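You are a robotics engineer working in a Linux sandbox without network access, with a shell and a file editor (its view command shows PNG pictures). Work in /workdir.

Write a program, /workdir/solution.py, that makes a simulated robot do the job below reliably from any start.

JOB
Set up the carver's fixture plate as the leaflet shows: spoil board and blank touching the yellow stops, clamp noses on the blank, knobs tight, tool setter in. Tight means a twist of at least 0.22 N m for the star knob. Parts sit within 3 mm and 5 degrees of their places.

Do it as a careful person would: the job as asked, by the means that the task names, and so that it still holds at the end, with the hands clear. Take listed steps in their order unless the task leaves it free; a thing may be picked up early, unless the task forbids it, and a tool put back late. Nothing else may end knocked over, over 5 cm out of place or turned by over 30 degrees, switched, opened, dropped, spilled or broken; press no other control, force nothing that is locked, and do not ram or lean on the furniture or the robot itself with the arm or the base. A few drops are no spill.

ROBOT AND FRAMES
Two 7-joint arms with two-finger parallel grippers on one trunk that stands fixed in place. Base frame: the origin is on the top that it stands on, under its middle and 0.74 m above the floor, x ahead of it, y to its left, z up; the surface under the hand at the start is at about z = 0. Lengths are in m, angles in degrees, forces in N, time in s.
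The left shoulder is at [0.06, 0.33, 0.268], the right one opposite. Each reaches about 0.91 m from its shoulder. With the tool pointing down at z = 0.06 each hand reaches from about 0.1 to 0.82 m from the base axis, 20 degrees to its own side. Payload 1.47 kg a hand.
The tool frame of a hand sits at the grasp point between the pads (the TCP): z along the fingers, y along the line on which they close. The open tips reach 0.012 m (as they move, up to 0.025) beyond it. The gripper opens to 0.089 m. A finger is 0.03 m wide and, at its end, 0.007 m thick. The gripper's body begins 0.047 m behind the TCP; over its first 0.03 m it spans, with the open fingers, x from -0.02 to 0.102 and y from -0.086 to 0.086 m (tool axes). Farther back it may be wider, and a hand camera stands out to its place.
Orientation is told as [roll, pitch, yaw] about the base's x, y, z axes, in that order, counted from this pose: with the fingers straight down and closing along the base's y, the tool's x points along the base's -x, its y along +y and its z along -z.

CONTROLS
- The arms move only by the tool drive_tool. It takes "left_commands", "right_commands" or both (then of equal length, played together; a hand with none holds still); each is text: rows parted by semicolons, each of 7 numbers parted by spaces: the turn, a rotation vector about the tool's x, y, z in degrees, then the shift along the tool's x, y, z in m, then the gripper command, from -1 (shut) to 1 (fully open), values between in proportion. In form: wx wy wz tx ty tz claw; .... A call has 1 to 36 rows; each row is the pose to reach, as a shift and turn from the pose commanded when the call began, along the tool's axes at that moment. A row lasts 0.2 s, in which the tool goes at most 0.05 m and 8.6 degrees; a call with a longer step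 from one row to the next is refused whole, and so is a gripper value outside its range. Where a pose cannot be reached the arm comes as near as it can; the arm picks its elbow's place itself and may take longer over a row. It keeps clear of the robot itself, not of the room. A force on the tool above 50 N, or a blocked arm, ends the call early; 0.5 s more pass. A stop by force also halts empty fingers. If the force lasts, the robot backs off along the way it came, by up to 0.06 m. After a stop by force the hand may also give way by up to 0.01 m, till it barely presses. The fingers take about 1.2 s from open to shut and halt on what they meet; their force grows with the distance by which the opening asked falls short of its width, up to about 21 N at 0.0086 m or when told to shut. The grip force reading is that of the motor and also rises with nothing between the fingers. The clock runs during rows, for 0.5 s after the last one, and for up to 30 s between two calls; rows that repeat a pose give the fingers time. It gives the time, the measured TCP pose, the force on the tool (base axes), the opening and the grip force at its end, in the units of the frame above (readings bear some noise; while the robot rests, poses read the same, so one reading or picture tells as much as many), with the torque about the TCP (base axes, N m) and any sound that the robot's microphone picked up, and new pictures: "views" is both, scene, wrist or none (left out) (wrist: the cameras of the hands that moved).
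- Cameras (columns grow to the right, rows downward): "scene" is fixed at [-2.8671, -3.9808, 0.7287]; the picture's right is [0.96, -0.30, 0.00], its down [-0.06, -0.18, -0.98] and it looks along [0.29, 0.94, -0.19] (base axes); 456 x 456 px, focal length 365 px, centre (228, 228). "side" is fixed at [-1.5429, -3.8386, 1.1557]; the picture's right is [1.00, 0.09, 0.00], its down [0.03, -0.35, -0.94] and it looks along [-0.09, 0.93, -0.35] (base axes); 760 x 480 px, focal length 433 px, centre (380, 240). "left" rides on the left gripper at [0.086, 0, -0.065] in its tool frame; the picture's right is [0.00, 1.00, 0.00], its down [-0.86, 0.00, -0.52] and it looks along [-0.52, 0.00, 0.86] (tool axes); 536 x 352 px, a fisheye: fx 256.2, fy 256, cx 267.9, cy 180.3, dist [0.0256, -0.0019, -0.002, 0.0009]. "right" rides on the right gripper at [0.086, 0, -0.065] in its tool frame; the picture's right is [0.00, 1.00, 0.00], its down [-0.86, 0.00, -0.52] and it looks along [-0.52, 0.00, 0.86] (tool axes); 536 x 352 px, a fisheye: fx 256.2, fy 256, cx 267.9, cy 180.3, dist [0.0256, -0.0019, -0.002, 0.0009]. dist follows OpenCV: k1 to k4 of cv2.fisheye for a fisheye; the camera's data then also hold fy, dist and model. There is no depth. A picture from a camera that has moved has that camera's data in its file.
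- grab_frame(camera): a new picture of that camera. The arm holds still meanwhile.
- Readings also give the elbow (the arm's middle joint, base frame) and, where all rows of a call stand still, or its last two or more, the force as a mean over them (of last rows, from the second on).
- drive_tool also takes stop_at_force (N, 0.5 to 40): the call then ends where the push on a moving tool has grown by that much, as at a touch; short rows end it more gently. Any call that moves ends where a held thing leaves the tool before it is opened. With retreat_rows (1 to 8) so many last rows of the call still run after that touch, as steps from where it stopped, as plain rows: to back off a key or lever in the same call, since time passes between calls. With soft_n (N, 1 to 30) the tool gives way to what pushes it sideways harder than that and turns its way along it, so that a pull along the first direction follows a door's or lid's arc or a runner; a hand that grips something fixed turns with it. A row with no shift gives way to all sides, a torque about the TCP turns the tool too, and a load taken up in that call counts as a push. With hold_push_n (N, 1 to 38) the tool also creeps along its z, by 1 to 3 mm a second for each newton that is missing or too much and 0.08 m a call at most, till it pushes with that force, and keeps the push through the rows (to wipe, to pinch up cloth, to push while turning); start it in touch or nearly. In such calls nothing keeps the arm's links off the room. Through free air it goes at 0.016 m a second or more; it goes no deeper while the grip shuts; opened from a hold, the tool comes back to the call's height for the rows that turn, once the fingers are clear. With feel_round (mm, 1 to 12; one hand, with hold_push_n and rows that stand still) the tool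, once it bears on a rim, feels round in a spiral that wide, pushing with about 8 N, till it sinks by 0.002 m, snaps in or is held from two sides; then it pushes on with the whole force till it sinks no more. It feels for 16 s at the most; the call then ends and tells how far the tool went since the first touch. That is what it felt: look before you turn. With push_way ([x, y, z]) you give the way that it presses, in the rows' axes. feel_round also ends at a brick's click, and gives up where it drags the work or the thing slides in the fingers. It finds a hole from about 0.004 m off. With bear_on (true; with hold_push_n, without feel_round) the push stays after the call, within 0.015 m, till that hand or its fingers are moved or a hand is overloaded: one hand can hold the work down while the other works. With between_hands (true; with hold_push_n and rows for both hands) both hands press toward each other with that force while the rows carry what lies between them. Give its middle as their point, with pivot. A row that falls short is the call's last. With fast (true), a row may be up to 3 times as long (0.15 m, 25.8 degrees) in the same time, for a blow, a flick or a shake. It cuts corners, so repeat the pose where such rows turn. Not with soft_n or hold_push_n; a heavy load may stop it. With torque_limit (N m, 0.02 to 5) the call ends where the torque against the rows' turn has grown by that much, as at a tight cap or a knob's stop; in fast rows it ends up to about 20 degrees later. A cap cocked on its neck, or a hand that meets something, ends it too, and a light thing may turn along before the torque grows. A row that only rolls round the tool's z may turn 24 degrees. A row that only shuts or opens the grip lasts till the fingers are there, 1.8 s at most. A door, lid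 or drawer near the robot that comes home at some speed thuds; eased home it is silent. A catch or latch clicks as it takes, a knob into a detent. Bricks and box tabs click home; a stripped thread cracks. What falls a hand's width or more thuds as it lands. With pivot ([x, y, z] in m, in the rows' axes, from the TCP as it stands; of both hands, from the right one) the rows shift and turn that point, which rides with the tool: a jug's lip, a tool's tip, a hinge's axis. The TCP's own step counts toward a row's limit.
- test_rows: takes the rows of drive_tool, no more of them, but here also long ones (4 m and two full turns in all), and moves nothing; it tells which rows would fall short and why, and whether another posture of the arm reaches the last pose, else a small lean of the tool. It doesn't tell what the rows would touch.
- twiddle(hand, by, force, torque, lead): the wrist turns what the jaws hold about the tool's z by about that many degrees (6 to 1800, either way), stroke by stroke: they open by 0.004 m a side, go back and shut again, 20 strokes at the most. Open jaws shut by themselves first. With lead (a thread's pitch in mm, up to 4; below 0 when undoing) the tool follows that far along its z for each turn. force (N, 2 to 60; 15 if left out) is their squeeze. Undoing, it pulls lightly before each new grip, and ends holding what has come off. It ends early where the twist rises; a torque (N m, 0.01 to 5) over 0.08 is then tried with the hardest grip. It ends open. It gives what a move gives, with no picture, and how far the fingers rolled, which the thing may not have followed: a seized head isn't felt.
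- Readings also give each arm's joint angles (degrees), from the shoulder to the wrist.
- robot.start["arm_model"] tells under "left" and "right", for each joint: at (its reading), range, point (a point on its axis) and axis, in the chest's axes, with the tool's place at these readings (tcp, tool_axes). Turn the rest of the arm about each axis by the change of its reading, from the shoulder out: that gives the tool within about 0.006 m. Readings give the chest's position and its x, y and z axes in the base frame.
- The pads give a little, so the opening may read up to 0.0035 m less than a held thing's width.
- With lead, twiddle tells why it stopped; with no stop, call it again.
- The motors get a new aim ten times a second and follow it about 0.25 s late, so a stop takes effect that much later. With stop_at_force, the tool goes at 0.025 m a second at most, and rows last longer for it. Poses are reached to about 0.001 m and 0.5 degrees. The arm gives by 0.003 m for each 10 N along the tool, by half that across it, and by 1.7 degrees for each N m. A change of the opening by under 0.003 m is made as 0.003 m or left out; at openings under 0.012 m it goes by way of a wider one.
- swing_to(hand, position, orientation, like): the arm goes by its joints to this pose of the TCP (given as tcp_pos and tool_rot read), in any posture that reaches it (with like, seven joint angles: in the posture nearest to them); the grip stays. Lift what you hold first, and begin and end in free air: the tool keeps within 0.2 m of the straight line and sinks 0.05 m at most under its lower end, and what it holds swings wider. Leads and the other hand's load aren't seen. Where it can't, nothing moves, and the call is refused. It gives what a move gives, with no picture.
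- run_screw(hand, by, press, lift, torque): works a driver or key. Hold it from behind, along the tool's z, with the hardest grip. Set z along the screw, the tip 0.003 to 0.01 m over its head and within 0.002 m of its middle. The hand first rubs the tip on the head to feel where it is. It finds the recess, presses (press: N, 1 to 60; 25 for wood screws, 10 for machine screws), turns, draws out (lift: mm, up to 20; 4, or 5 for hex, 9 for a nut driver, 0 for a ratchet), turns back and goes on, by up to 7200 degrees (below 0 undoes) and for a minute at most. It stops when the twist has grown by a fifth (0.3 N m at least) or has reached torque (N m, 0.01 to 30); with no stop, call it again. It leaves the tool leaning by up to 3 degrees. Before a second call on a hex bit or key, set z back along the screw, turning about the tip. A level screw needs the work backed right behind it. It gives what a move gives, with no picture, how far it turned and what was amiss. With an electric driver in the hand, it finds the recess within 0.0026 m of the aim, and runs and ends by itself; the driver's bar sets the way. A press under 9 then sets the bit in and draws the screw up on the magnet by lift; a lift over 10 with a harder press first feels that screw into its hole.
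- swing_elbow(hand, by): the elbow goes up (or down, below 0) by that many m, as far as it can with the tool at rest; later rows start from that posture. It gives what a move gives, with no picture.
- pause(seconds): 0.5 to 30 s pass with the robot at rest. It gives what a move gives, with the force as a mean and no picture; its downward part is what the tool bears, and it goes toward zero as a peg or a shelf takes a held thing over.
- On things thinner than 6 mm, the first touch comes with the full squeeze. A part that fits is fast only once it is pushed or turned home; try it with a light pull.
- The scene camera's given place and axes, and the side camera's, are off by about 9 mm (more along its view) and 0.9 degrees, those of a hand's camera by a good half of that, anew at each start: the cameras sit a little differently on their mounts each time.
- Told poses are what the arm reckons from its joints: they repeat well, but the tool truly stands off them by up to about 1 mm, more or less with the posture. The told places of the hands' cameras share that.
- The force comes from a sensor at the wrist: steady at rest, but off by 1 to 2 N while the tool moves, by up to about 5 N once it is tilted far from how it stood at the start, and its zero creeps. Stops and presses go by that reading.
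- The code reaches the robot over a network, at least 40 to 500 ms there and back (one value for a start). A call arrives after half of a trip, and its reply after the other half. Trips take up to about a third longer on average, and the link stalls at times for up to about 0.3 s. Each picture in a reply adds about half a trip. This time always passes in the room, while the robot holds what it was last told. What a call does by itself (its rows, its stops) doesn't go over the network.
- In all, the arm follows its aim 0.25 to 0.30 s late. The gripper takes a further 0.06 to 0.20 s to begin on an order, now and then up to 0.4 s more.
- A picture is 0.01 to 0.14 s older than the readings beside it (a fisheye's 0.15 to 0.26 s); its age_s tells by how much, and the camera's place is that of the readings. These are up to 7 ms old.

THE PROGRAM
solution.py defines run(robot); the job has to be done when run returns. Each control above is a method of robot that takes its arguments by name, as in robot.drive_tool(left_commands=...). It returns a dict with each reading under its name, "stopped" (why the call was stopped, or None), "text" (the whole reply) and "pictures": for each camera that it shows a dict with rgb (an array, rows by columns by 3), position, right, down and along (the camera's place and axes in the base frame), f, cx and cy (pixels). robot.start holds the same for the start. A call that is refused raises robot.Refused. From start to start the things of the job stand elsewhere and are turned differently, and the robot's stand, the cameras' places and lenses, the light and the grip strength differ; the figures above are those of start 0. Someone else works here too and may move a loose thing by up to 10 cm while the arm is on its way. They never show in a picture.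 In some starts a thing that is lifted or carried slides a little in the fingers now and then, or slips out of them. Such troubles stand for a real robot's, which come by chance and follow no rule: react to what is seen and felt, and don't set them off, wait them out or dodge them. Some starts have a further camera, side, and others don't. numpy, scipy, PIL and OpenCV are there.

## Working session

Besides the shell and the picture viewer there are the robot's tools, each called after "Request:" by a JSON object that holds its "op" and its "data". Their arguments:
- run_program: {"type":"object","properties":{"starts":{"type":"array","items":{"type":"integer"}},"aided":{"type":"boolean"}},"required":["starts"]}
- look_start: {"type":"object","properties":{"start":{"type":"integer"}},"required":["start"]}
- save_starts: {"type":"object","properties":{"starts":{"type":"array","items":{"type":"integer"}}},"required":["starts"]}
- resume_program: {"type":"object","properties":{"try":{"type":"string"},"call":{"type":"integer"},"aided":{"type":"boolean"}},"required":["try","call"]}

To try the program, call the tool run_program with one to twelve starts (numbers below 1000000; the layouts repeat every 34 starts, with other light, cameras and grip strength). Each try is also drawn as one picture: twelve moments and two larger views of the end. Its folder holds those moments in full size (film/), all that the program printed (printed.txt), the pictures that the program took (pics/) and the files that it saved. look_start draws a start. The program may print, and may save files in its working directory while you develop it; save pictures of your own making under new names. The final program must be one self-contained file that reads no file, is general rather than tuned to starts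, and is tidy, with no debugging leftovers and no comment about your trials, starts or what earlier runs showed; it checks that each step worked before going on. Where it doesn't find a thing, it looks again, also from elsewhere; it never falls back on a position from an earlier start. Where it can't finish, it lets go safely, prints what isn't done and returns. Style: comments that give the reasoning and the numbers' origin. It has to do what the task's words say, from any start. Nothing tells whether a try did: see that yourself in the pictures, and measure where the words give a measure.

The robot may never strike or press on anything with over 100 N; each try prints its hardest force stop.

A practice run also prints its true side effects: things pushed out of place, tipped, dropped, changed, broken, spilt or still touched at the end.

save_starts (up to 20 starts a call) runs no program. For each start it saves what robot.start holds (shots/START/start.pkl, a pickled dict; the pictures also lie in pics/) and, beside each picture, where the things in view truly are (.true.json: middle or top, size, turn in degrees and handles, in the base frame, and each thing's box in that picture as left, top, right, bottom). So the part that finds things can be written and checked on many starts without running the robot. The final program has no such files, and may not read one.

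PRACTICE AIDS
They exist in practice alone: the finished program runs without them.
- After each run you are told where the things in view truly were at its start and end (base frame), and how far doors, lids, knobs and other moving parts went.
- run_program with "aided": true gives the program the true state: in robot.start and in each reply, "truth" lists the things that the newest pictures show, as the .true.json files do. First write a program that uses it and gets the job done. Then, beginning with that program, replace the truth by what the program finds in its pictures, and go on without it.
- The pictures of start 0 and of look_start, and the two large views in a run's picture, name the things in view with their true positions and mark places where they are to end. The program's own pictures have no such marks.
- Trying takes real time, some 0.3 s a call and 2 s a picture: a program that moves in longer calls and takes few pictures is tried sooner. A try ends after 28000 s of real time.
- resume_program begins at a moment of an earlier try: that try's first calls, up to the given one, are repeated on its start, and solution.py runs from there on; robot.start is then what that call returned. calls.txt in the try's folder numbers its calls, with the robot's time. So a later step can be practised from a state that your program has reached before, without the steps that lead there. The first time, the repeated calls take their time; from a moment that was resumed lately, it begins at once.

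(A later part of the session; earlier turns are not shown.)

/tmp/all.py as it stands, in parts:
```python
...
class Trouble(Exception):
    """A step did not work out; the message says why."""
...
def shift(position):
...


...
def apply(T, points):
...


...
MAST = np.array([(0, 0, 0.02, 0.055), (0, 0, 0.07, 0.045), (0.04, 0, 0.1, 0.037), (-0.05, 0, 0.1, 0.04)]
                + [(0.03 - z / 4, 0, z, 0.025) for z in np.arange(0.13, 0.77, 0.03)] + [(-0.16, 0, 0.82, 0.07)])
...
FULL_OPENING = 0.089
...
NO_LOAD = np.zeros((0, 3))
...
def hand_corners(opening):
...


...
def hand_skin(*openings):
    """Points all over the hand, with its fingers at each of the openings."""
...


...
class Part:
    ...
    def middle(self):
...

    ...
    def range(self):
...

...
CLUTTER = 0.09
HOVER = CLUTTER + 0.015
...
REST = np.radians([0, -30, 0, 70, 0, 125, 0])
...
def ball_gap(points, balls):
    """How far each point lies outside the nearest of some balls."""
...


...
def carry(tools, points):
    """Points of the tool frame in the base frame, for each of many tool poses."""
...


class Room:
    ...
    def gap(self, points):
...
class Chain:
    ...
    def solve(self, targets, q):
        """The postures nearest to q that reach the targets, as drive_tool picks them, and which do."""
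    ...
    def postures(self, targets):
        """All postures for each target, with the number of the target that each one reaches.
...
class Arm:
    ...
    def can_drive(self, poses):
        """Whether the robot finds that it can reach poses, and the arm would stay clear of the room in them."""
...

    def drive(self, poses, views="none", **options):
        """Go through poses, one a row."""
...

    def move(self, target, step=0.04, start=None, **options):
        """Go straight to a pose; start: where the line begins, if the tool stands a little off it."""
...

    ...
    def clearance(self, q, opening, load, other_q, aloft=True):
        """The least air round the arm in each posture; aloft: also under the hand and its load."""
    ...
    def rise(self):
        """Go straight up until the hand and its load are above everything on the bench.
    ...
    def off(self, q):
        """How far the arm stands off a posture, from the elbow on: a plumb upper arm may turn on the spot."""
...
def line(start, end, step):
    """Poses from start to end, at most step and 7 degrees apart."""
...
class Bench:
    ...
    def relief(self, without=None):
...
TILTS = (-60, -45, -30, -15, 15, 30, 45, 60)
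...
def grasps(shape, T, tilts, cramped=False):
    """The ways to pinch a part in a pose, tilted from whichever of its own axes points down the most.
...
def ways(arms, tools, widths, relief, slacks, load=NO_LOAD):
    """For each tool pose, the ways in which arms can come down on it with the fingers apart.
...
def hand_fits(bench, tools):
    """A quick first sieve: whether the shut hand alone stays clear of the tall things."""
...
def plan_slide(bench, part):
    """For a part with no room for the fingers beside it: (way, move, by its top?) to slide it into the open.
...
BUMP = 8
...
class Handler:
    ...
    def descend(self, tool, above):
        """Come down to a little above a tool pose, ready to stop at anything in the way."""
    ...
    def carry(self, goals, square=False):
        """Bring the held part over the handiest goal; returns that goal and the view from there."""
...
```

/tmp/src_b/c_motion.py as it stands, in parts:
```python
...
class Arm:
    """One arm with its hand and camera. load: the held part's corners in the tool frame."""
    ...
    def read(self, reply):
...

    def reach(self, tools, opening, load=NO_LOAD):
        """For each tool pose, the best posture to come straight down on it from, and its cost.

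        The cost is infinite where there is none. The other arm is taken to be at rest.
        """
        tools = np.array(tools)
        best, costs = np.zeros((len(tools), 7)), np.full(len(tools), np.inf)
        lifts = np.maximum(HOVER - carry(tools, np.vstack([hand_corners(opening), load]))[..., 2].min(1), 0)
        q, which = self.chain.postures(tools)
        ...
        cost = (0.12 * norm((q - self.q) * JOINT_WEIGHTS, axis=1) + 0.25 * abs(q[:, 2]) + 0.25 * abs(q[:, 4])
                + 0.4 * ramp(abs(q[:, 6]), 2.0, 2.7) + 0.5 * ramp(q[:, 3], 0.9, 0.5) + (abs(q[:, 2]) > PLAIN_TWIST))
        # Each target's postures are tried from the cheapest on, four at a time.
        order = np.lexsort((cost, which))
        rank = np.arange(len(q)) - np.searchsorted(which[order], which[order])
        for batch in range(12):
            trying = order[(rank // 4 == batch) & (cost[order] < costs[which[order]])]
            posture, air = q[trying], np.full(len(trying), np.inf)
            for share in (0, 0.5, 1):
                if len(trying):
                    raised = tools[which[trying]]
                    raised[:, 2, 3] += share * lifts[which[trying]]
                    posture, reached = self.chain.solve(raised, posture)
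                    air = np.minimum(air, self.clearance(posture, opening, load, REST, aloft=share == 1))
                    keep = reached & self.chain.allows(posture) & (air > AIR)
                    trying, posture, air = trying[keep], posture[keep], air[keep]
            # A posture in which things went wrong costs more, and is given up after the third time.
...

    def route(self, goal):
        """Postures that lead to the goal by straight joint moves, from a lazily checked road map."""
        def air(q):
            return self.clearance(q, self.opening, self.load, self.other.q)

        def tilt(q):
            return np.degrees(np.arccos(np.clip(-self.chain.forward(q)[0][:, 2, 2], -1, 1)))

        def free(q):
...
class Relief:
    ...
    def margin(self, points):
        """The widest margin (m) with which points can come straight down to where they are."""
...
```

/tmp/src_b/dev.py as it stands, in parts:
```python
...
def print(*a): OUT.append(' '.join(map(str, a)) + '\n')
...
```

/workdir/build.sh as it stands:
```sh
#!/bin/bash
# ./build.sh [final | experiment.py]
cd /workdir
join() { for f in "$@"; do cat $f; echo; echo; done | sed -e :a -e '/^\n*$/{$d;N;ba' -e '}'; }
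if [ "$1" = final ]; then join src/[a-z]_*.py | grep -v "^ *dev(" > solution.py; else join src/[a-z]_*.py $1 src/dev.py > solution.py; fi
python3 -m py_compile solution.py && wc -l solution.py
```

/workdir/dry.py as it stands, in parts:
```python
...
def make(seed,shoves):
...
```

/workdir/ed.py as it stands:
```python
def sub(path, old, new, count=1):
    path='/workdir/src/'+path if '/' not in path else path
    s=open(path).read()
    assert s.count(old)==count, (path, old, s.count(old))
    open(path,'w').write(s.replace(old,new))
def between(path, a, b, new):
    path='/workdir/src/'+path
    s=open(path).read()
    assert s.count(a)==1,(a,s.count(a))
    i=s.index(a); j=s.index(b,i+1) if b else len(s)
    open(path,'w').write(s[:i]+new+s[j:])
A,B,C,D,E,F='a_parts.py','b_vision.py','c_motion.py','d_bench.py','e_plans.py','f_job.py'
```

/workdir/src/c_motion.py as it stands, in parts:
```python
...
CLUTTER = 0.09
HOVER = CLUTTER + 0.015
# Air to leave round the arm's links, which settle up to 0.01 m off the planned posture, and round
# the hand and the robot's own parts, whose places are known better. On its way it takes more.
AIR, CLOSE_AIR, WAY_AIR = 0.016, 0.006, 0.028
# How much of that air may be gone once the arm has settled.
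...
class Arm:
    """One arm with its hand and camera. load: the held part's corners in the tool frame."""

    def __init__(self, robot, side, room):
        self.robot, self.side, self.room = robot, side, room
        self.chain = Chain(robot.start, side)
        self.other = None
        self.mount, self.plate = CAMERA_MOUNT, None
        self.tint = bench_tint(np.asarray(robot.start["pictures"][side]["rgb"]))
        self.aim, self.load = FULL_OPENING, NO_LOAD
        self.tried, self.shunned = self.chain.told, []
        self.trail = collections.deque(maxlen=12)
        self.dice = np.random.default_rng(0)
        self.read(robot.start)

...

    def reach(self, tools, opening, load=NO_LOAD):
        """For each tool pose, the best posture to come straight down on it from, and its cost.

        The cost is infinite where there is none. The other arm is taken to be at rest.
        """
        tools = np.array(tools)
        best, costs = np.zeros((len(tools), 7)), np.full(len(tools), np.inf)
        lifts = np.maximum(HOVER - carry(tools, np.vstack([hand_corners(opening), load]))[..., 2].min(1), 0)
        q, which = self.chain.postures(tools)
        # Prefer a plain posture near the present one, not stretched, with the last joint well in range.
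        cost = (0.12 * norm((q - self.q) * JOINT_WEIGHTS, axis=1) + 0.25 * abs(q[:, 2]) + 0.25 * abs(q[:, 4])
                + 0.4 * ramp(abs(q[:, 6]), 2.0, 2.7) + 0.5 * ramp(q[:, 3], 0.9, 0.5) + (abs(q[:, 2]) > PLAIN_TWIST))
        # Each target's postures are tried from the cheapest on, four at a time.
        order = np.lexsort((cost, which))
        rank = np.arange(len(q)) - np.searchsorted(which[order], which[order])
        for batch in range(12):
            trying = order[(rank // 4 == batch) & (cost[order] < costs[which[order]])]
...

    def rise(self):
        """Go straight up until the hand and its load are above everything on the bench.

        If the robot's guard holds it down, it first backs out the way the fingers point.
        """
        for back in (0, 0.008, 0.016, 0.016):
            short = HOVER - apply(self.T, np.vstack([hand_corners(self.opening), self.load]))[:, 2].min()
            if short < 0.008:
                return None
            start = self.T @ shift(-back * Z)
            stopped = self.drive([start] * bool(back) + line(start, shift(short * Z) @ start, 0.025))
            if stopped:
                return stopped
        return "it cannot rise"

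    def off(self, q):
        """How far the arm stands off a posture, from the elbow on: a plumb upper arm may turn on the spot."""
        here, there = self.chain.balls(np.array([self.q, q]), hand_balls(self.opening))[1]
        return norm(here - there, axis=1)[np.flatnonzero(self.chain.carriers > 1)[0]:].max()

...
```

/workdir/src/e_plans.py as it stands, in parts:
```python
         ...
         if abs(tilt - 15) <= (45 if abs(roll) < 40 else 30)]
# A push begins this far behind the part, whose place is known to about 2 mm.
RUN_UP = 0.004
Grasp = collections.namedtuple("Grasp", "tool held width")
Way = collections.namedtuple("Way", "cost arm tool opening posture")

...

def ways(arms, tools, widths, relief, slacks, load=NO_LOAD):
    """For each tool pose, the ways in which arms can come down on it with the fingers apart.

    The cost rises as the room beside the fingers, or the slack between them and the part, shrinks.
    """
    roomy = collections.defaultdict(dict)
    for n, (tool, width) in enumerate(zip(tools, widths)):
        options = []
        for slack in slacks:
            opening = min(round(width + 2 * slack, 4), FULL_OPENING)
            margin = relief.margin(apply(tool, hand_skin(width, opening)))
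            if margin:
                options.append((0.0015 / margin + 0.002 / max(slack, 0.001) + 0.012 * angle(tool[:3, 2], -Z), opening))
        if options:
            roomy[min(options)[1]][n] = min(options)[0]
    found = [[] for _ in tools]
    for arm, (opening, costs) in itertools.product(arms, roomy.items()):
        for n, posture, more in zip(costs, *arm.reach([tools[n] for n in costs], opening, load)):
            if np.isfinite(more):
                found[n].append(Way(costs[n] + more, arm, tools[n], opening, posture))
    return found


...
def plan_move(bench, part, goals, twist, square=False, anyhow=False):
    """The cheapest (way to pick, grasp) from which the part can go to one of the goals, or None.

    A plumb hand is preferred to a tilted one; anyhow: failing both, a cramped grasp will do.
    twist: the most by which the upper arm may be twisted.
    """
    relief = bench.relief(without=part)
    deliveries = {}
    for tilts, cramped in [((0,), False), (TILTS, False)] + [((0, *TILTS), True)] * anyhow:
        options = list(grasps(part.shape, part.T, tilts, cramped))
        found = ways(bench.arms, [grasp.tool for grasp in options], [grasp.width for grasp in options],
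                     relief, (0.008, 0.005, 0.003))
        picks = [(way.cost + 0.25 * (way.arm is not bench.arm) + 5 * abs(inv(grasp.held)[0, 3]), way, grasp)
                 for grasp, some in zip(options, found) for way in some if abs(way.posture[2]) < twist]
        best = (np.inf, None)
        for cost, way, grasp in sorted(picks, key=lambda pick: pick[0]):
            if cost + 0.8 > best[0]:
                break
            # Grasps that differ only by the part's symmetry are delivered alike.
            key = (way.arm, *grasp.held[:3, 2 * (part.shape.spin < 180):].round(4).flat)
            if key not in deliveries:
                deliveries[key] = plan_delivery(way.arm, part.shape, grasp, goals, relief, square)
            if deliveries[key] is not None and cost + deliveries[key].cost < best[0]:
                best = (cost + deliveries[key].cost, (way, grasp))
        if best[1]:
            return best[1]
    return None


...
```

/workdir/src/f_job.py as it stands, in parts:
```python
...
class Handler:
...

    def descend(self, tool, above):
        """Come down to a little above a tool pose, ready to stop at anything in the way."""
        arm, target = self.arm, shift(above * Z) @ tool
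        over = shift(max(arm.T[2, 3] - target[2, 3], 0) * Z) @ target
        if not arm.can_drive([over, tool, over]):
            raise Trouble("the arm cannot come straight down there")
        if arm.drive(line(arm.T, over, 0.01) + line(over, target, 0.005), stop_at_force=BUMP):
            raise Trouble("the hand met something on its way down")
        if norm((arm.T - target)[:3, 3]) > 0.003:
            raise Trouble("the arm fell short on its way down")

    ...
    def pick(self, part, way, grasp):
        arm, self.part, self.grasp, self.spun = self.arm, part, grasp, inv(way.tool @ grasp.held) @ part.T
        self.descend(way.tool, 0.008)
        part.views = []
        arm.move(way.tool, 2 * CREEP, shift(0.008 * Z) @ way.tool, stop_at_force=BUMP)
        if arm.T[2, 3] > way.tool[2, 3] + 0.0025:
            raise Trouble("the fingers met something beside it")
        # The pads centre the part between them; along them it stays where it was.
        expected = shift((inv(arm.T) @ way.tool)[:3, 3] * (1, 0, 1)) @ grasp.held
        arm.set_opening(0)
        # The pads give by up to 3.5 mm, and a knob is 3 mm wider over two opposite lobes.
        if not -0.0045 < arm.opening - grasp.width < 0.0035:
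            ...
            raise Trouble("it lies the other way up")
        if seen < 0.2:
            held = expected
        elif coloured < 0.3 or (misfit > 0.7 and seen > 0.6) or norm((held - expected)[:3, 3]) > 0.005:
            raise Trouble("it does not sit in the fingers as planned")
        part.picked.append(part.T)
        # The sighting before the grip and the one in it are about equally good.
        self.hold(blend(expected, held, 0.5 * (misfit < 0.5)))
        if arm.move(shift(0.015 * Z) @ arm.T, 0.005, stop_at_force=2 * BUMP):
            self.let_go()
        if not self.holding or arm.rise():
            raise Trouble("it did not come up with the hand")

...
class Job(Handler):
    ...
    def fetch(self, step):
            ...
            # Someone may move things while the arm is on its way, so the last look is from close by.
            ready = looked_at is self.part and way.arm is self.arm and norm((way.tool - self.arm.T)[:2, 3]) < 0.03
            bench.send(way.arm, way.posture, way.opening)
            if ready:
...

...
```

```bash
cd /workdir; export OMP_NUM_THREADS=1; pkill -f dry.py; cat t63.py; ls /tmp/*.txt; cat > t91.py <<'EOF'
# list seeds whose part cannot be picked at all (needs slide)
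from t77 import *
def pickable(b,p):
    R=b.relief(p)
    for tilts,cr in (((0,),False),(TILTS,False),((0,*TILTS),True)):
        o=list(grasps(p.shape,p.T,tilts,cr))
        if any(ways(b.arms,[g.tool for g in o],[g.width for g in o],R,(0.008,0.005,0.003))):return True
    return False
if __name__=='__main__':
  for seed in range(int(sys.argv[1]),int(sys.argv[2])):
    m=make(seed)
    if m is None:continue
    s,b,j,step,p=m
    tall=min(b.room.gap(p.middle[None])[0],ball_gap(p.middle[None],b.uprights)[0])
    if not pickable(b,p):
        print(seed,f's{s} {p.shape.name} l{p.lean:.0f} {p.middle.round(3)} ax{np.degrees(np.arctan2(*p.T[1::-1,2*(p.lean>45)])):.0f} tall {tall:.3f} mast {ball_gap(p.middle[None],MAST)[0]:.3f} wall {min(b.room.front-p.middle[0],b.room.left-p.middle[1]):.3f}',flush=True)
EOF
(timeout 560 python3 t91.py 0 1200 > /tmp/u1.txt &) ; timeout 560 python3 t91.py 1200 2400 > /tmp/u2.txt; sleep 5; cat /tmp/u1.txt /tmp/u2.txt | wc -l; tail -qn1 /tmp/u1.txt /tmp/u2.txt
```

```text
from lib import *
Part.certain=True
import lib;lib.dev=lambda *a:None
LAST=[0]
def fake_slide(p,w,m,top):
    p.T=shift(m-RUN_UP*unit(m)*(not top))@p.T;LAST[0]=f"{'DRAG' if top else 'PUSH'}{w.arm.side[0]}{angle(w.tool[:3,2],-Z):.0f}d{norm(m)*1000:.0f}h{angle(m,p.T[:3,2]):.0f}c{w.cost:.1f}"
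def setup(s,shape,k=0):
    b=true_bench(s);j=Job.__new__(Job);j.bench=b;j.part=None;b.inspect=lambda p:None;j.slide=fake_slide
    n=[i for i,st in enumerate(STEPS) if st.shape is shape][k]
    for sh,place in STEPS[:n]:
        if b.loose(sh):p=b.loose(sh)[0];p.place=place;p.T=b.plate@place
    return b,j,STEPS[n]
def solve(b,j,step,out):
    for k in range(8):
        try:p,way,g,direct=j.choose(step)
        except Trouble as e:
            p=j.part
            if 'slid into' in str(e):out.append(LAST[0]);continue
            out.append(f'!!{p.middle.round(3)}l{p.lean:.0f}');return False
        b.arm=way.arm;tilt=angle(way.tool[:3,2],-Z);j.part=p
        out.append(f"{p.shape.name.split()[-1][:3]}{way.arm.side[0].upper()}{'' if tilt<2 else round(tilt)}{'' if direct else '>'}{'' if way.cost<2 else f'({way.cost:.1f})'}")
        if direct:return True
        R=b.relief(p);w=next(w for t in attitudes(p.shape,p.T) if (w:=plan_delivery(way.arm,p.shape,g,lay_bys(b,p,t),R)))
        p.picked.append(p.T);p.T=w.tool@g.held;f=p.shape.lowest(p.T);p.T=shift(-f*Z)@p.T;out[-1]+=f'f{f*1000:.0f}'*int(f>.001)+(f'{p.middle[:2].round(2)}l{p.lean:.0f},{p.T[2,:3].round(1)}' if os.environ.get('V') else '')
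    return False
if __name__=='__main__':
  rests={STOP:[ON_END,ON_END,UPSIDE_DOWN],POST:[ON_END,ON_END,UPSIDE_DOWN],CLAMP:[UPSIDE_DOWN,UPSIDE_DOWN,ON_SIDE],KNOB:[UPSIDE_DOWN,turn(X,52),ON_SIDE,ON_END],SETTER:[ON_END,UPSIDE_DOWN]}
  for seed in (range(int(sys.argv[1]),int(sys.argv[2])) if len(sys.argv)==3 else map(int,sys.argv[1:])):
    rng=np.random.default_rng(seed);s=int(rng.integers(34));shape=list(rests)[seed%5]
    b,j,step=setup(s,shape,shape.count-1)
    if not b.loose(shape):continue
    p=b.loose(shape)[0];home=p.middle;R=b.relief(p)
    for q in b.loose(shape)[1:]:b.parts.remove(q)
    rest=rests[shape][rng.integers(len(rests[shape]))]
    for _ in range(200):
        xy=(home+(b.plate[:3,3]-home)*rng.uniform(0,1)**3)[:2]+rng.normal(0,.04,2)
        T=shape.resting(turn(Z,rng.uniform(0,360))@rest,xy,0);pts=apply(T,shape.skin)
        h=R.height[R.cells(pts)]/2000
        if np.ptp(h)<.001 and b.room.gap(pts).min()>0 and ball_gap(pts,b.uprights).min()>0 and pts[:,0].min()>-.03:break
    p.T=shift(h.max()*Z)@T;j.part=p
    out=[];t0=time.time();d=f'{seed} s{s} {shape.name} l{p.lean:.0f} {p.middle.round(3)}'
    ok=solve(b,j,step,out)
    print('ok ' if ok else 'BAD',d,' '.join(out),f'{time.time()-t0:.0f}s',flush=True)
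/tmp/a.txt
/tmp/b.txt
/tmp/bad.txt
/tmp/dry1.txt
/tmp/f0.txt
/tmp/f1.txt
/tmp/m0.txt
/tmp/m1.txt
/tmp/new.txt
/tmp/o1.txt
/tmp/o2.txt
/tmp/old.txt
106
1120 s21 red heel post l90 [ 0.503 -0.219  0.011] ax-17 tall 0.029 mast 0.483 wall 0.245
2363 s10 yellow stop l90 [0.1   0.031 0.008] ax-118 tall 0.051 mast 0.051 wall 0.469
```

```bash
cd /workdir; export OMP_NUM_THREADS=1; cat /tmp/u1.txt /tmp/u2.txt > cases/unpickable.txt; cat > t92.py <<'EOF'
from t91 import *
import inspect,textwrap
src=open('src/c_motion.py').read()
body=src[src.index('    def reach(self'):src.index('    def route(self')].replace('for share in (0, 0.5, 1):','for share in (0,):')
ns=dict(vars(lib));exec(textwrap.dedent(body),ns);free_reach=ns['reach'];plain=Arm.reach
L=open('cases/unpickable.txt').read().strip().split('\n')[int(sys.argv[1])::2]
for l in L:
    s,b,j,step,p=make(int(l.split()[0]))
    Arm.reach=free_reach;f=pickable(b,p);Arm.reach=plain
    # hand alone against relief / tall things
    R=b.relief(p);o=list(grasps(p.shape,p.T,(0,*TILTS),True))
    rel=np.array([R.margin(apply(g.tool,hand_skin(g.width,min(round(g.width+.006,4),FULL_OPENING))))>0 for g in o])
    hf=hand_fits(b,np.array([g.tool for g in o]))
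    plan=plan_slide(b,p)
    print(l.replace('yellow ','').replace('red heel ',''),'| free' if f else '| ----',f'rel {rel.sum()} hand {hf.sum()} both {(rel&hf).sum()} /{len(o)}','DEAD' if not plan else 'drag' if plan[2] else 'push',flush=True)
EOF
(timeout 570 python3 t92.py 0 > /tmp/c1.txt &) ; timeout 570 python3 t92.py 1 > /tmp/c2.txt; sleep 8; cat /tmp/c1.txt /tmp/c2.txt | awk '{print $NF}' | sort | uniq -c;  cat /tmp/c1.txt /tmp/c2.txt | grep -v "drag$" | sed 's/ \+/ /g; s/strap //; s/star //; s/tool //' | sort -k3,3
```

```text
     28 DEAD
     39 drag
     39 push
1435 s3 clamp l0 [ 0.053 -0.076 0.005] ax-6 tall 0.039 mast 0.039 wall 0.676 | free rel 80 hand 10 both 10 /80 push
1841 s18 clamp l0 [ 0.148 -0.388 0.005] ax31 tall 0.038 mast 0.361 wall 0.542 | ---- rel 65 hand 3 both 3 /80 push
1970 s7 clamp l0 [ 0.085 -0.246 0.005] ax177 tall 0.020 mast 0.206 wall 0.662 | ---- rel 79 hand 1 both 0 /80 push
2108 s32 clamp l0 [ 0.148 -0.301 0.005] ax90 tall 0.024 mast 0.281 wall 0.600 | ---- rel 80 hand 1 both 1 /80 push
2189 s1 clamp l0 [0.086 0.028 0.005] ax73 tall 0.037 mast 0.037 wall 0.572 | free rel 80 hand 10 both 10 /80 push
2289 s0 clamp l0 [ 0.143 -0.304 0.005] ax93 tall 0.019 mast 0.281 wall 0.600 | ---- rel 77 hand 0 both 0 /80 DEAD
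2312 s3 clamp l0 [ 0.041 -0.072 0.005] ax5 tall 0.029 mast 0.029 wall 0.672 | ---- rel 80 hand 2 both 2 /80 push
245 s33 clamp l0 [ 0.086 -0.017 0.005] ax-146 tall 0.034 mast 0.034 wall 0.657 | free rel 79 hand 8 both 7 /80 push
251 s3 clamp l0 [ 0.059 -0.08 0.005] ax30 tall 0.046 mast 0.046 wall 0.679 | free rel 80 hand 8 both 8 /80 push
478 s7 clamp l0 [ 0.08 -0.244 0.005] ax-174 tall 0.021 mast 0.202 wall 0.667 | ---- rel 78 hand 1 both 0 /80 push
1668 s29 knob l0 [ 0.129 -0.271 0.011] ax-149 tall 0.023 mast 0.245 wall 0.618 | ---- rel 46 hand 0 both 0 /48 push
2301 s12 knob l0 [ 0.141 -0.275 0.011] ax20 tall 0.030 mast 0.255 wall 0.554 | ---- rel 48 hand 2 both 2 /48 push
300 s1 knob l0 [ 0.117 -0.254 0.012] ax37 tall 0.027 mast 0.225 wall 0.640 | ---- rel 48 hand 2 both 2 /48 push
321 s12 knob l0 [ 0.142 -0.303 0.011] ax52 tall 0.019 mast 0.280 wall 0.553 | ---- rel 48 hand 0 both 0 /48 push
862 s29 knob l0 [ 0.117 -0.262 0.012] ax-131 tall 0.021 mast 0.232 wall 0.631 | ---- rel 48 hand 0 both 0 /48 push
1006 s17 post l90 [0.055 0.239 0.011] ax108 tall 0.023 mast 0.190 wall 0.261 | ---- rel 64 hand 3 both 3 /64 DEAD
1036 s12 post l90 [0.146 0.309 0.011] ax-83 tall 0.021 mast 0.287 wall 0.341 | ---- rel 62 hand 0 both 0 /64 push
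1263 s19 post l90 [0.103 0.243 0.011] ax-23 tall 0.029 mast 0.209 wall 0.457 | free rel 61 hand 10 both 7 /64 push
1744 s4 post l90 [0.71 0.065 0.011] ax-34 tall 0.033 mast 0.642 wall 0.033 | ---- rel 64 hand 2 both 2 /64 DEAD
1932 s12 post l90 [0.163 0.322 0.011] ax-135 tall 0.035 mast 0.306 wall 0.328 | ---- rel 64 hand 4 both 4 /64 push
2031 s20 post l90 [0.682 0.095 0.011] ax0 tall 0.037 mast 0.618 wall 0.065 | ---- rel 64 hand 8 both 8 /64 DEAD
2254 s32 post l90 [0.141 0.291 0.011] ax-10 tall 0.022 mast 0.268 wall 0.509 | ---- rel 55 hand 3 both 0 /64 push
2281 s10 post l90 [0.083 0.009 0.011] ax74 tall 0.029 mast 0.029 wall 0.491 | free rel 64 hand 10 both 10 /64 DEAD
2313 s2 post l90 [0.157 0.37 0.011] ax-95 tall 0.037 mast 0.347 wall 0.430 | free rel 62 hand 5 both 4 /64 push
309 s20 post l90 [0.688 0.121 0.011] ax-92 tall 0.059 mast 0.628 wall 0.059 | ---- rel 64 hand 10 both 10 /64 push
506 s20 post l90 [0.094 0.223 0.011] ax19 tall 0.045 mast 0.187 wall 0.277 | free rel 64 hand 9 both 9 /64 push
70 s21 post l90 [0.072 0.229 0.011] ax87 tall 0.034 mast 0.185 wall 0.271 | free rel 64 hand 7 both 7 /64 push
830 s6 post l90 [0.557 0.379 0.011] ax-22 tall 0.019 mast 0.610 wall 0.196 | ---- rel 62 hand 1 both 1 /64 push
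866 s27 post l90 [0.153 0.265 0.011] ax-178 tall 0.045 mast 0.251 wall 0.335 | free rel 64 hand 14 both 14 /64 push
1068 s2 setter l0 [0.082 0.016 0.016] ax-148 tall 0.029 mast 0.029 wall 0.660 | free rel 192 hand 28 both 28 /192 DEAD
1393 s2 setter l0 [0.073 0.019 0.016] ax-152 tall 0.021 mast 0.021 wall 0.669 | free rel 192 hand 12 both 12 /192 DEAD
1431 s2 setter l0 [0.078 0.001 0.016] ax-157 tall 0.024 mast 0.024 wall 0.664 | free rel 192 hand 24 both 24 /192 DEAD
1599 s16 spoil board l0 [0.129 0.245 0.005] ax-115 tall 0.041 mast 0.223 wall 0.255 | free rel 110 hand 20 both 20 /110 push
2316 s27 spoil board l0 [0.128 0.233 0.005] ax14 tall 0.050 mast 0.212 wall 0.367 | ---- rel 74 hand 26 both 5 /110 DEAD
943 s22 spoil board l0 [0.116 0.21 0.005] ax66 tall 0.065 mast 0.185 wall 0.290 | free rel 110 hand 30 both 30 /110 push
1007 s1 stop l90 [0.413 0.157 0.008] ax21 tall 0.109 mast 0.378 wall 0.345 | ---- rel 0 hand 62 both 0 /64 DEAD
1091 s20 stop l90 [0.081 0.024 0.008] ax118 tall 0.031 mast 0.031 wall 0.476 | free rel 64 hand 5 both 5 /64 DEAD
1310 s16 stop l90 [0.106 0.018 0.008] ax151 tall 0.053 mast 0.053 wall 0.482 | free rel 64 hand 14 both 14 /64 push
1360 s11 stop l90 [0.148 0.262 0.008] ax55 tall 0.043 mast 0.246 wall 0.488 | ---- rel 2 hand 8 both 0 /64 DEAD
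1417 s15 stop l90 [0.563 0.342 0.008] ax-119 tall 0.025 mast 0.595 wall 0.179 | ---- rel 60 hand 7 both 5 /64 push
171 s27 stop l90 [0.143 0.241 0.008] ax-20 tall 0.054 mast 0.226 wall 0.359 | ---- rel 8 hand 19 both 0 /64 push
1723 s25 stop l90 [0.143 0.33 0.008] ax-118 tall 0.015 mast 0.304 wall 0.320 | ---- rel 64 hand 0 both 0 /64 DEAD
1824 s17 stop l90 [0.663 0.093 0.008] ax-12 tall 0.015 mast 0.600 wall 0.079 | ---- rel 64 hand 0 both 0 /64 DEAD
1886 s11 stop l90 [0.526 0.349 0.008] ax51 tall 0.022 mast 0.569 wall 0.169 | ---- rel 62 hand 6 both 5 /64 push
1926 s17 stop l90 [0.465 0.002 0.008] ax97 tall 0.057 mast 0.397 wall 0.278 | ---- rel 0 hand 52 both 0 /64 DEAD
1948 s33 stop l90 [0.607 0.312 0.008] ax-136 tall 0.034 mast 0.617 wall 0.135 | ---- rel 64 hand 5 both 5 /64 push
1953 s28 stop l90 [ 0.088 -0.01 0.008] ax27 tall 0.034 mast 0.034 wall 0.510 | ---- rel 42 hand 11 both 5 /64 DEAD
1958 s25 stop l90 [0.572 0.209 0.008] ax49 tall 0.026 mast 0.542 wall 0.166 | ---- rel 62 hand 9 both 7 /64 push
2096 s33 stop l90 [0.51 0.192 0.008] ax-153 tall 0.022 mast 0.479 wall 0.233 | ---- rel 4 hand 27 both 0 /64 DEAD
2183 s15 stop l90 [0.156 0.296 0.008] ax-53 tall 0.034 mast 0.280 wall 0.504 | ---- rel 4 hand 9 both 0 /64 DEAD
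2247 s27 stop l90 [0.337 0.248 0.008] ax-127 tall 0.110 mast 0.361 wall 0.352 | ---- rel 0 hand 64 both 0 /64 DEAD
2290 s7 stop l90 [0.539 0.181 0.008] ax166 tall 0.016 mast 0.502 wall 0.208 | ---- rel 56 hand 3 both 0 /64 DEAD
2320 s17 stop l90 [0.532 0.089 0.008] ax12 tall 0.011 mast 0.471 wall 0.211 | ---- rel 33 hand 0 both 0 /64 DEAD
2363 s10 stop l90 [0.1 0.031 0.008] ax-118 tall 0.051 mast 0.051 wall 0.469 | free rel 50 hand 14 both 5 /64 DEAD
242 s25 stop l90 [0.146 0.324 0.008] ax73 tall 0.018 mast 0.301 wall 0.326 | ---- rel 64 hand 0 both 0 /64 push
406 s27 stop l90 [0.192 0.172 0.008] ax143 tall 0.138 mast 0.203 wall 0.428 | ---- rel 0 hand 52 both 0 /64 DEAD
460 s7 stop l90 [0.51 0.068 0.008] ax-112 tall 0.011 mast 0.447 wall 0.238 | ---- rel 60 hand 8 both 7 /64 DEAD
476 s26 stop l90 [0.646 0.298 0.008] ax58 tall 0.017 mast 0.644 wall 0.092 | ---- rel 62 hand 0 both 0 /64 push
619 s11 stop l90 [0.537 0.351 0.008] ax47 tall 0.024 mast 0.578 wall 0.158 | ---- rel 62 hand 6 both 5 /64 push
643 s17 stop l90 [0.546 0.103 0.008] ax-76 tall 0.025 mast 0.488 wall 0.196 | ---- rel 60 hand 6 both 4 /64 push
667 s18 stop l90 [ 0.032 -0.07 0.008] ax161 tall 0.023 mast 0.023 wall 0.620 | ---- rel 64 hand 2 both 2 /64 DEAD
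689 s10 stop l90 [0.095 0.027 0.008] ax178 tall 0.045 mast 0.045 wall 0.473 | free rel 56 hand 11 both 9 /64 DEAD
695 s4 stop l90 [0.627 0.036 0.008] ax36 tall 0.014 mast 0.558 wall 0.116 | ---- rel 60 hand 0 both 0 /64 DEAD
772 s3 stop l90 [0.064 0.238 0.008] ax56 tall 0.024 mast 0.192 wall 0.362 | ---- rel 64 hand 2 both 2 /64 push
782 s4 stop l90 [0.66 0.053 0.008] ax-94 tall 0.032 mast 0.592 wall 0.083 | ---- rel 62 hand 1 both 0 /64 push
880 s25 stop l90 [0.526 0.267 0.008] ax108 tall 0.083 mast 0.525 wall 0.212 | ---- rel 0 hand 55 both 0 /64 push
986 s18 stop l90 [ 0.048 -0.046 0.008] ax45 tall 0.012 mast 0.012 wall 0.596 | ---- rel 64 hand 0 both 0 /64 DEAD
```

```bash
cd /workdir; export OMP_NUM_THREADS=1; rm -rf /tmp/src_b; cp -r src /tmp/src_b; cat > e8.py <<'EOF'
from ed import *
sub(C,'''HOVER = CLUTTER + 0.015
''','''HOVER = CLUTTER + 0.015
# A part is first lifted this far straight up, which frees a pin from its hole.
LIFT_OFF = 0.015
''')
sub(C,'''        self.aim, self.load = FULL_OPENING, NO_LOAD
''','''        self.aim, self.load, self.slant = FULL_OPENING, NO_LOAD, 0
''')
sub(C,'''    """One arm with its hand and camera. load: the held part's corners in the tool frame."""''',
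'''    """One arm with its hand and camera.

    load: the held part's corners in the tool frame; slant: how far the hand has to back out before it can rise.
    """''')
between(C,'''    def reach(self, tools''','''        q, which = self.chain.postures(tools)''','''    def reach(self, tools, opening, load=NO_LOAD, slant=0):
        """For each tool pose, the best posture to come straight down on it from, and its cost.

        The cost is infinite where there is none. The other arm is taken to be at rest.
        slant: the length of a last stretch that runs along the fingers instead.
        """
        stages = [np.array(tools)]
        if slant:
            stages += [shift(LIFT_OFF * Z) @ stages[0] @ shift(-back * Z) for back in (0, slant)]
        lifts = np.maximum(HOVER - carry(stages[-1], np.vstack([hand_corners(opening), load]))[..., 2].min(1), 0)
        for _ in range(2):
            stages.append(stages[-1].copy())
            stages[-1][:, 2, 3] += lifts / 2
        best, costs = np.zeros((len(tools), 7)), np.full(len(tools), np.inf)
''')
sub(C,'''self.chain.postures(tools)''','''self.chain.postures(stages[0])''')
sub(C,'''            for share in (0, 0.5, 1):
                if len(trying):
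                    raised = tools[which[trying]]
                    raised[:, 2, 3] += share * lifts[which[trying]]
                    posture, reached = self.chain.solve(raised, posture)
                    air = np.minimum(air, self.clearance(posture, opening, load, REST, aloft=share == 1))
''','''            for stage in stages:
                if len(trying):
                    posture, reached = self.chain.solve(stage[which[trying]], posture)
                    air = np.minimum(air, self.clearance(posture, opening, load, REST, aloft=stage is stages[-1]))
''')
between(C,'''    def rise(self):''','''    def off(self''','''    def rise(self):
        """Go straight up until the hand and its load are above everything on the bench.

        If it came in aslant, or the robot's guard holds it down, it first backs out the way the fingers point.
        """
        first, self.slant = self.slant, 0
        for back in (first, 0.008, 0.016, 0.016):
            corners = np.vstack([hand_corners(self.opening), self.load])
            if apply(self.T, corners)[:, 2].min() > HOVER - 0.008:
                return None
            start = self.T @ shift(-back * Z)
            top = shift(max(HOVER - apply(start, corners)[:, 2].min(), 0) * Z) @ start
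            stopped = self.drive(line(self.T, start, 0.02) * bool(back) + line(start, top, 0.025))
            if stopped:
                return stopped
        return "it cannot rise"

''')
sub(E,'''"Way", "cost arm tool opening posture")''','''"Way", "cost arm tool opening posture slant")''')
sub(E,'''# A push begins this far''','''# Under the mast's bracket or a shoulder, the hand comes in along its fingers for a last stretch this long.
SLANT = 0.06
# A push begins this far''')
sub(E,'''relief, slacks, load=NO_LOAD):''','''relief, slacks, load=NO_LOAD, slant=0):''')
sub(E,'''            margin = relief.margin(apply(tool, hand_skin(width, opening)))
''','''            margin = min(relief.margin(apply(tool @ shift(-back * Z), hand_skin(width, opening)))
                         for back in np.arange(0, slant + 0.001, 0.015))
''')
sub(E,'''for n in costs], opening, load)):''','''for n in costs], opening, load, slant)):''')
sub(E,'''tools[n], opening, posture))''','''tools[n], opening, posture, slant))''')
sub(E,'''    A plumb hand is preferred to a tilted one; anyhow: failing both, a cramped grasp will do.
''','''    A plumb hand is preferred to a tilted one; anyhow: failing both, a cramped grasp will do, even one aslant.
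''')
sub(E,'''    for tilts, cramped in [((0,), False), (TILTS, False)] + [((0, *TILTS), True)] * anyhow:
''','''    last_resorts = [((0, *TILTS), True, 0), (TILTS, True, SLANT)]
    for tilts, cramped, slant in [((0,), False, 0), (TILTS, False, 0)] + last_resorts * anyhow:
''')
sub(E,'''                     relief, (0.008, 0.005, 0.003))''','''                     relief, (0.008, 0.005, 0.003), slant=slant)''')
between(F,'''    def descend(self''','''        if norm((arm.T - target)''','''    def descend(self, tool, above, slant=0):
        """Come down to a little above a tool pose, ready to stop at anything in the way."""
        arm, target = self.arm, shift(above * Z) @ tool
        bend = target @ shift(-slant * Z)
        over = shift(max(arm.T[2, 3] - bend[2, 3], 0) * Z) @ bend
        if not arm.can_drive([over, bend, tool, bend, over]):
            raise Trouble("the arm cannot come down there")
        arm.slant = slant
        rows = line(arm.T, over, 0.01) + line(over, bend, 0.005) + line(bend, target, 0.005) * bool(slant)
        if arm.drive(rows, stop_at_force=BUMP):
            raise Trouble("the hand met something on its way down")
''')
sub(F,'''        self.descend(way.tool, 0.008)
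''','''        self.descend(way.tool, 0.008, way.slant)
''')
sub(F,'''arm.move(shift(0.015 * Z) @ arm.T, 0.005''','''arm.move(shift(LIFT_OFF * Z) @ arm.T, 0.005''')
sub(F,'''            ready = looked_at is self.part and way.arm is self.arm and norm((way.tool - self.arm.T)[:2, 3]) < 0.03
''','''            to_go = way.tool @ shift(-way.slant * Z) - self.arm.T
            ready = looked_at is self.part and way.arm is self.arm and norm(to_go[:2, 3]) < 0.03
''')
EOF
python3 e8.py; ./build.sh; cat > t93.py <<'EOF'
from t91 import *
def pick2(b,p,sl,tilts=TILTS):
    R=b.relief(p);o=list(grasps(p.shape,p.T,tilts,True))
    return sum(map(bool,ways(b.arms,[g.tool for g in o],[g.width for g in o],R,(0.008,0.005,0.003),slant=sl)))
for l in open('/tmp/c1.txt').read().strip().split('\n')+open('/tmp/c2.txt').read().strip().split('\n'):
    if 'free' not in l:continue
    s,b,j,step,p=make(int(l.split()[0]))
    print(' '.join(l.split()[:9]),l.split()[-1],[pick2(b,p,sl) for sl in (0.03,0.045,0.06,0.09)],flush=True)
EOF
python3 t93.py
```

```text
2507 solution.py
70 s21 post l90 [0.072 0.229 0.011] ax87 tall push [0, 0, 0, 0]
245 s33 strap clamp l0 [ 0.086 -0.017 0.005] push [3, 3, 3, 3]
689 s10 stop l90 [0.095 0.027 0.008] ax178 tall DEAD [1, 2, 3, 3]
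866 s27 post l90 [0.153 0.265 0.011] ax-178 tall push [0, 1, 1, 1]
1068 s2 tool setter l0 [0.082 0.016 0.016] ax-148 DEAD [10, 13, 13, 13]
1263 s19 post l90 [0.103 0.243 0.011] ax-23 tall push [0, 0, 0, 0]
1310 s16 stop l90 [0.106 0.018 0.008] ax151 tall push [9, 12, 12, 12]
1435 s3 strap clamp l0 [ 0.053 -0.076 0.005] push [6, 6, 6, 6]
2189 s1 strap clamp l0 [0.086 0.028 0.005] ax73 push [0, 0, 0, 0]
2281 s10 post l90 [0.083 0.009 0.011] ax74 tall DEAD [0, 1, 1, 1]
251 s3 strap clamp l0 [ 0.059 -0.08 0.005] push [0, 0, 1, 1]
506 s20 post l90 [0.094 0.223 0.011] ax19 tall push [2, 3, 3, 6]
684 s5 star knob l0 [0.052 0.089 0.011] ax-11 drag [0, 0, 0, 1]
922 s31 strap clamp l0 [0.205 0.266 0.005] ax-85 drag [0, 0, 0, 0]
943 s22 spoil board l0 [0.116 0.21 0.005] ax66 push [0, 0, 0, 0]
995 s28 stop l90 [0.066 0.096 0.008] ax72 tall drag [0, 0, 0, 0]
1091 s20 stop l90 [0.081 0.024 0.008] ax118 tall DEAD [5, 5, 5, 5]
1393 s2 tool setter l0 [0.073 0.019 0.016] ax-152 DEAD [3, 4, 5, 5]
1431 s2 tool setter l0 [0.078 0.001 0.016] ax-157 DEAD [3, 6, 6, 6]
1599 s16 spoil board l0 [0.129 0.245 0.005] ax-115 push [0, 0, 0, 0]
2313 s2 post l90 [0.157 0.37 0.011] ax-95 tall push [0, 0, 0, 0]
2363 s10 stop l90 [0.1 0.031 0.008] ax-118 tall DEAD [2, 4, 4, 4]
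```

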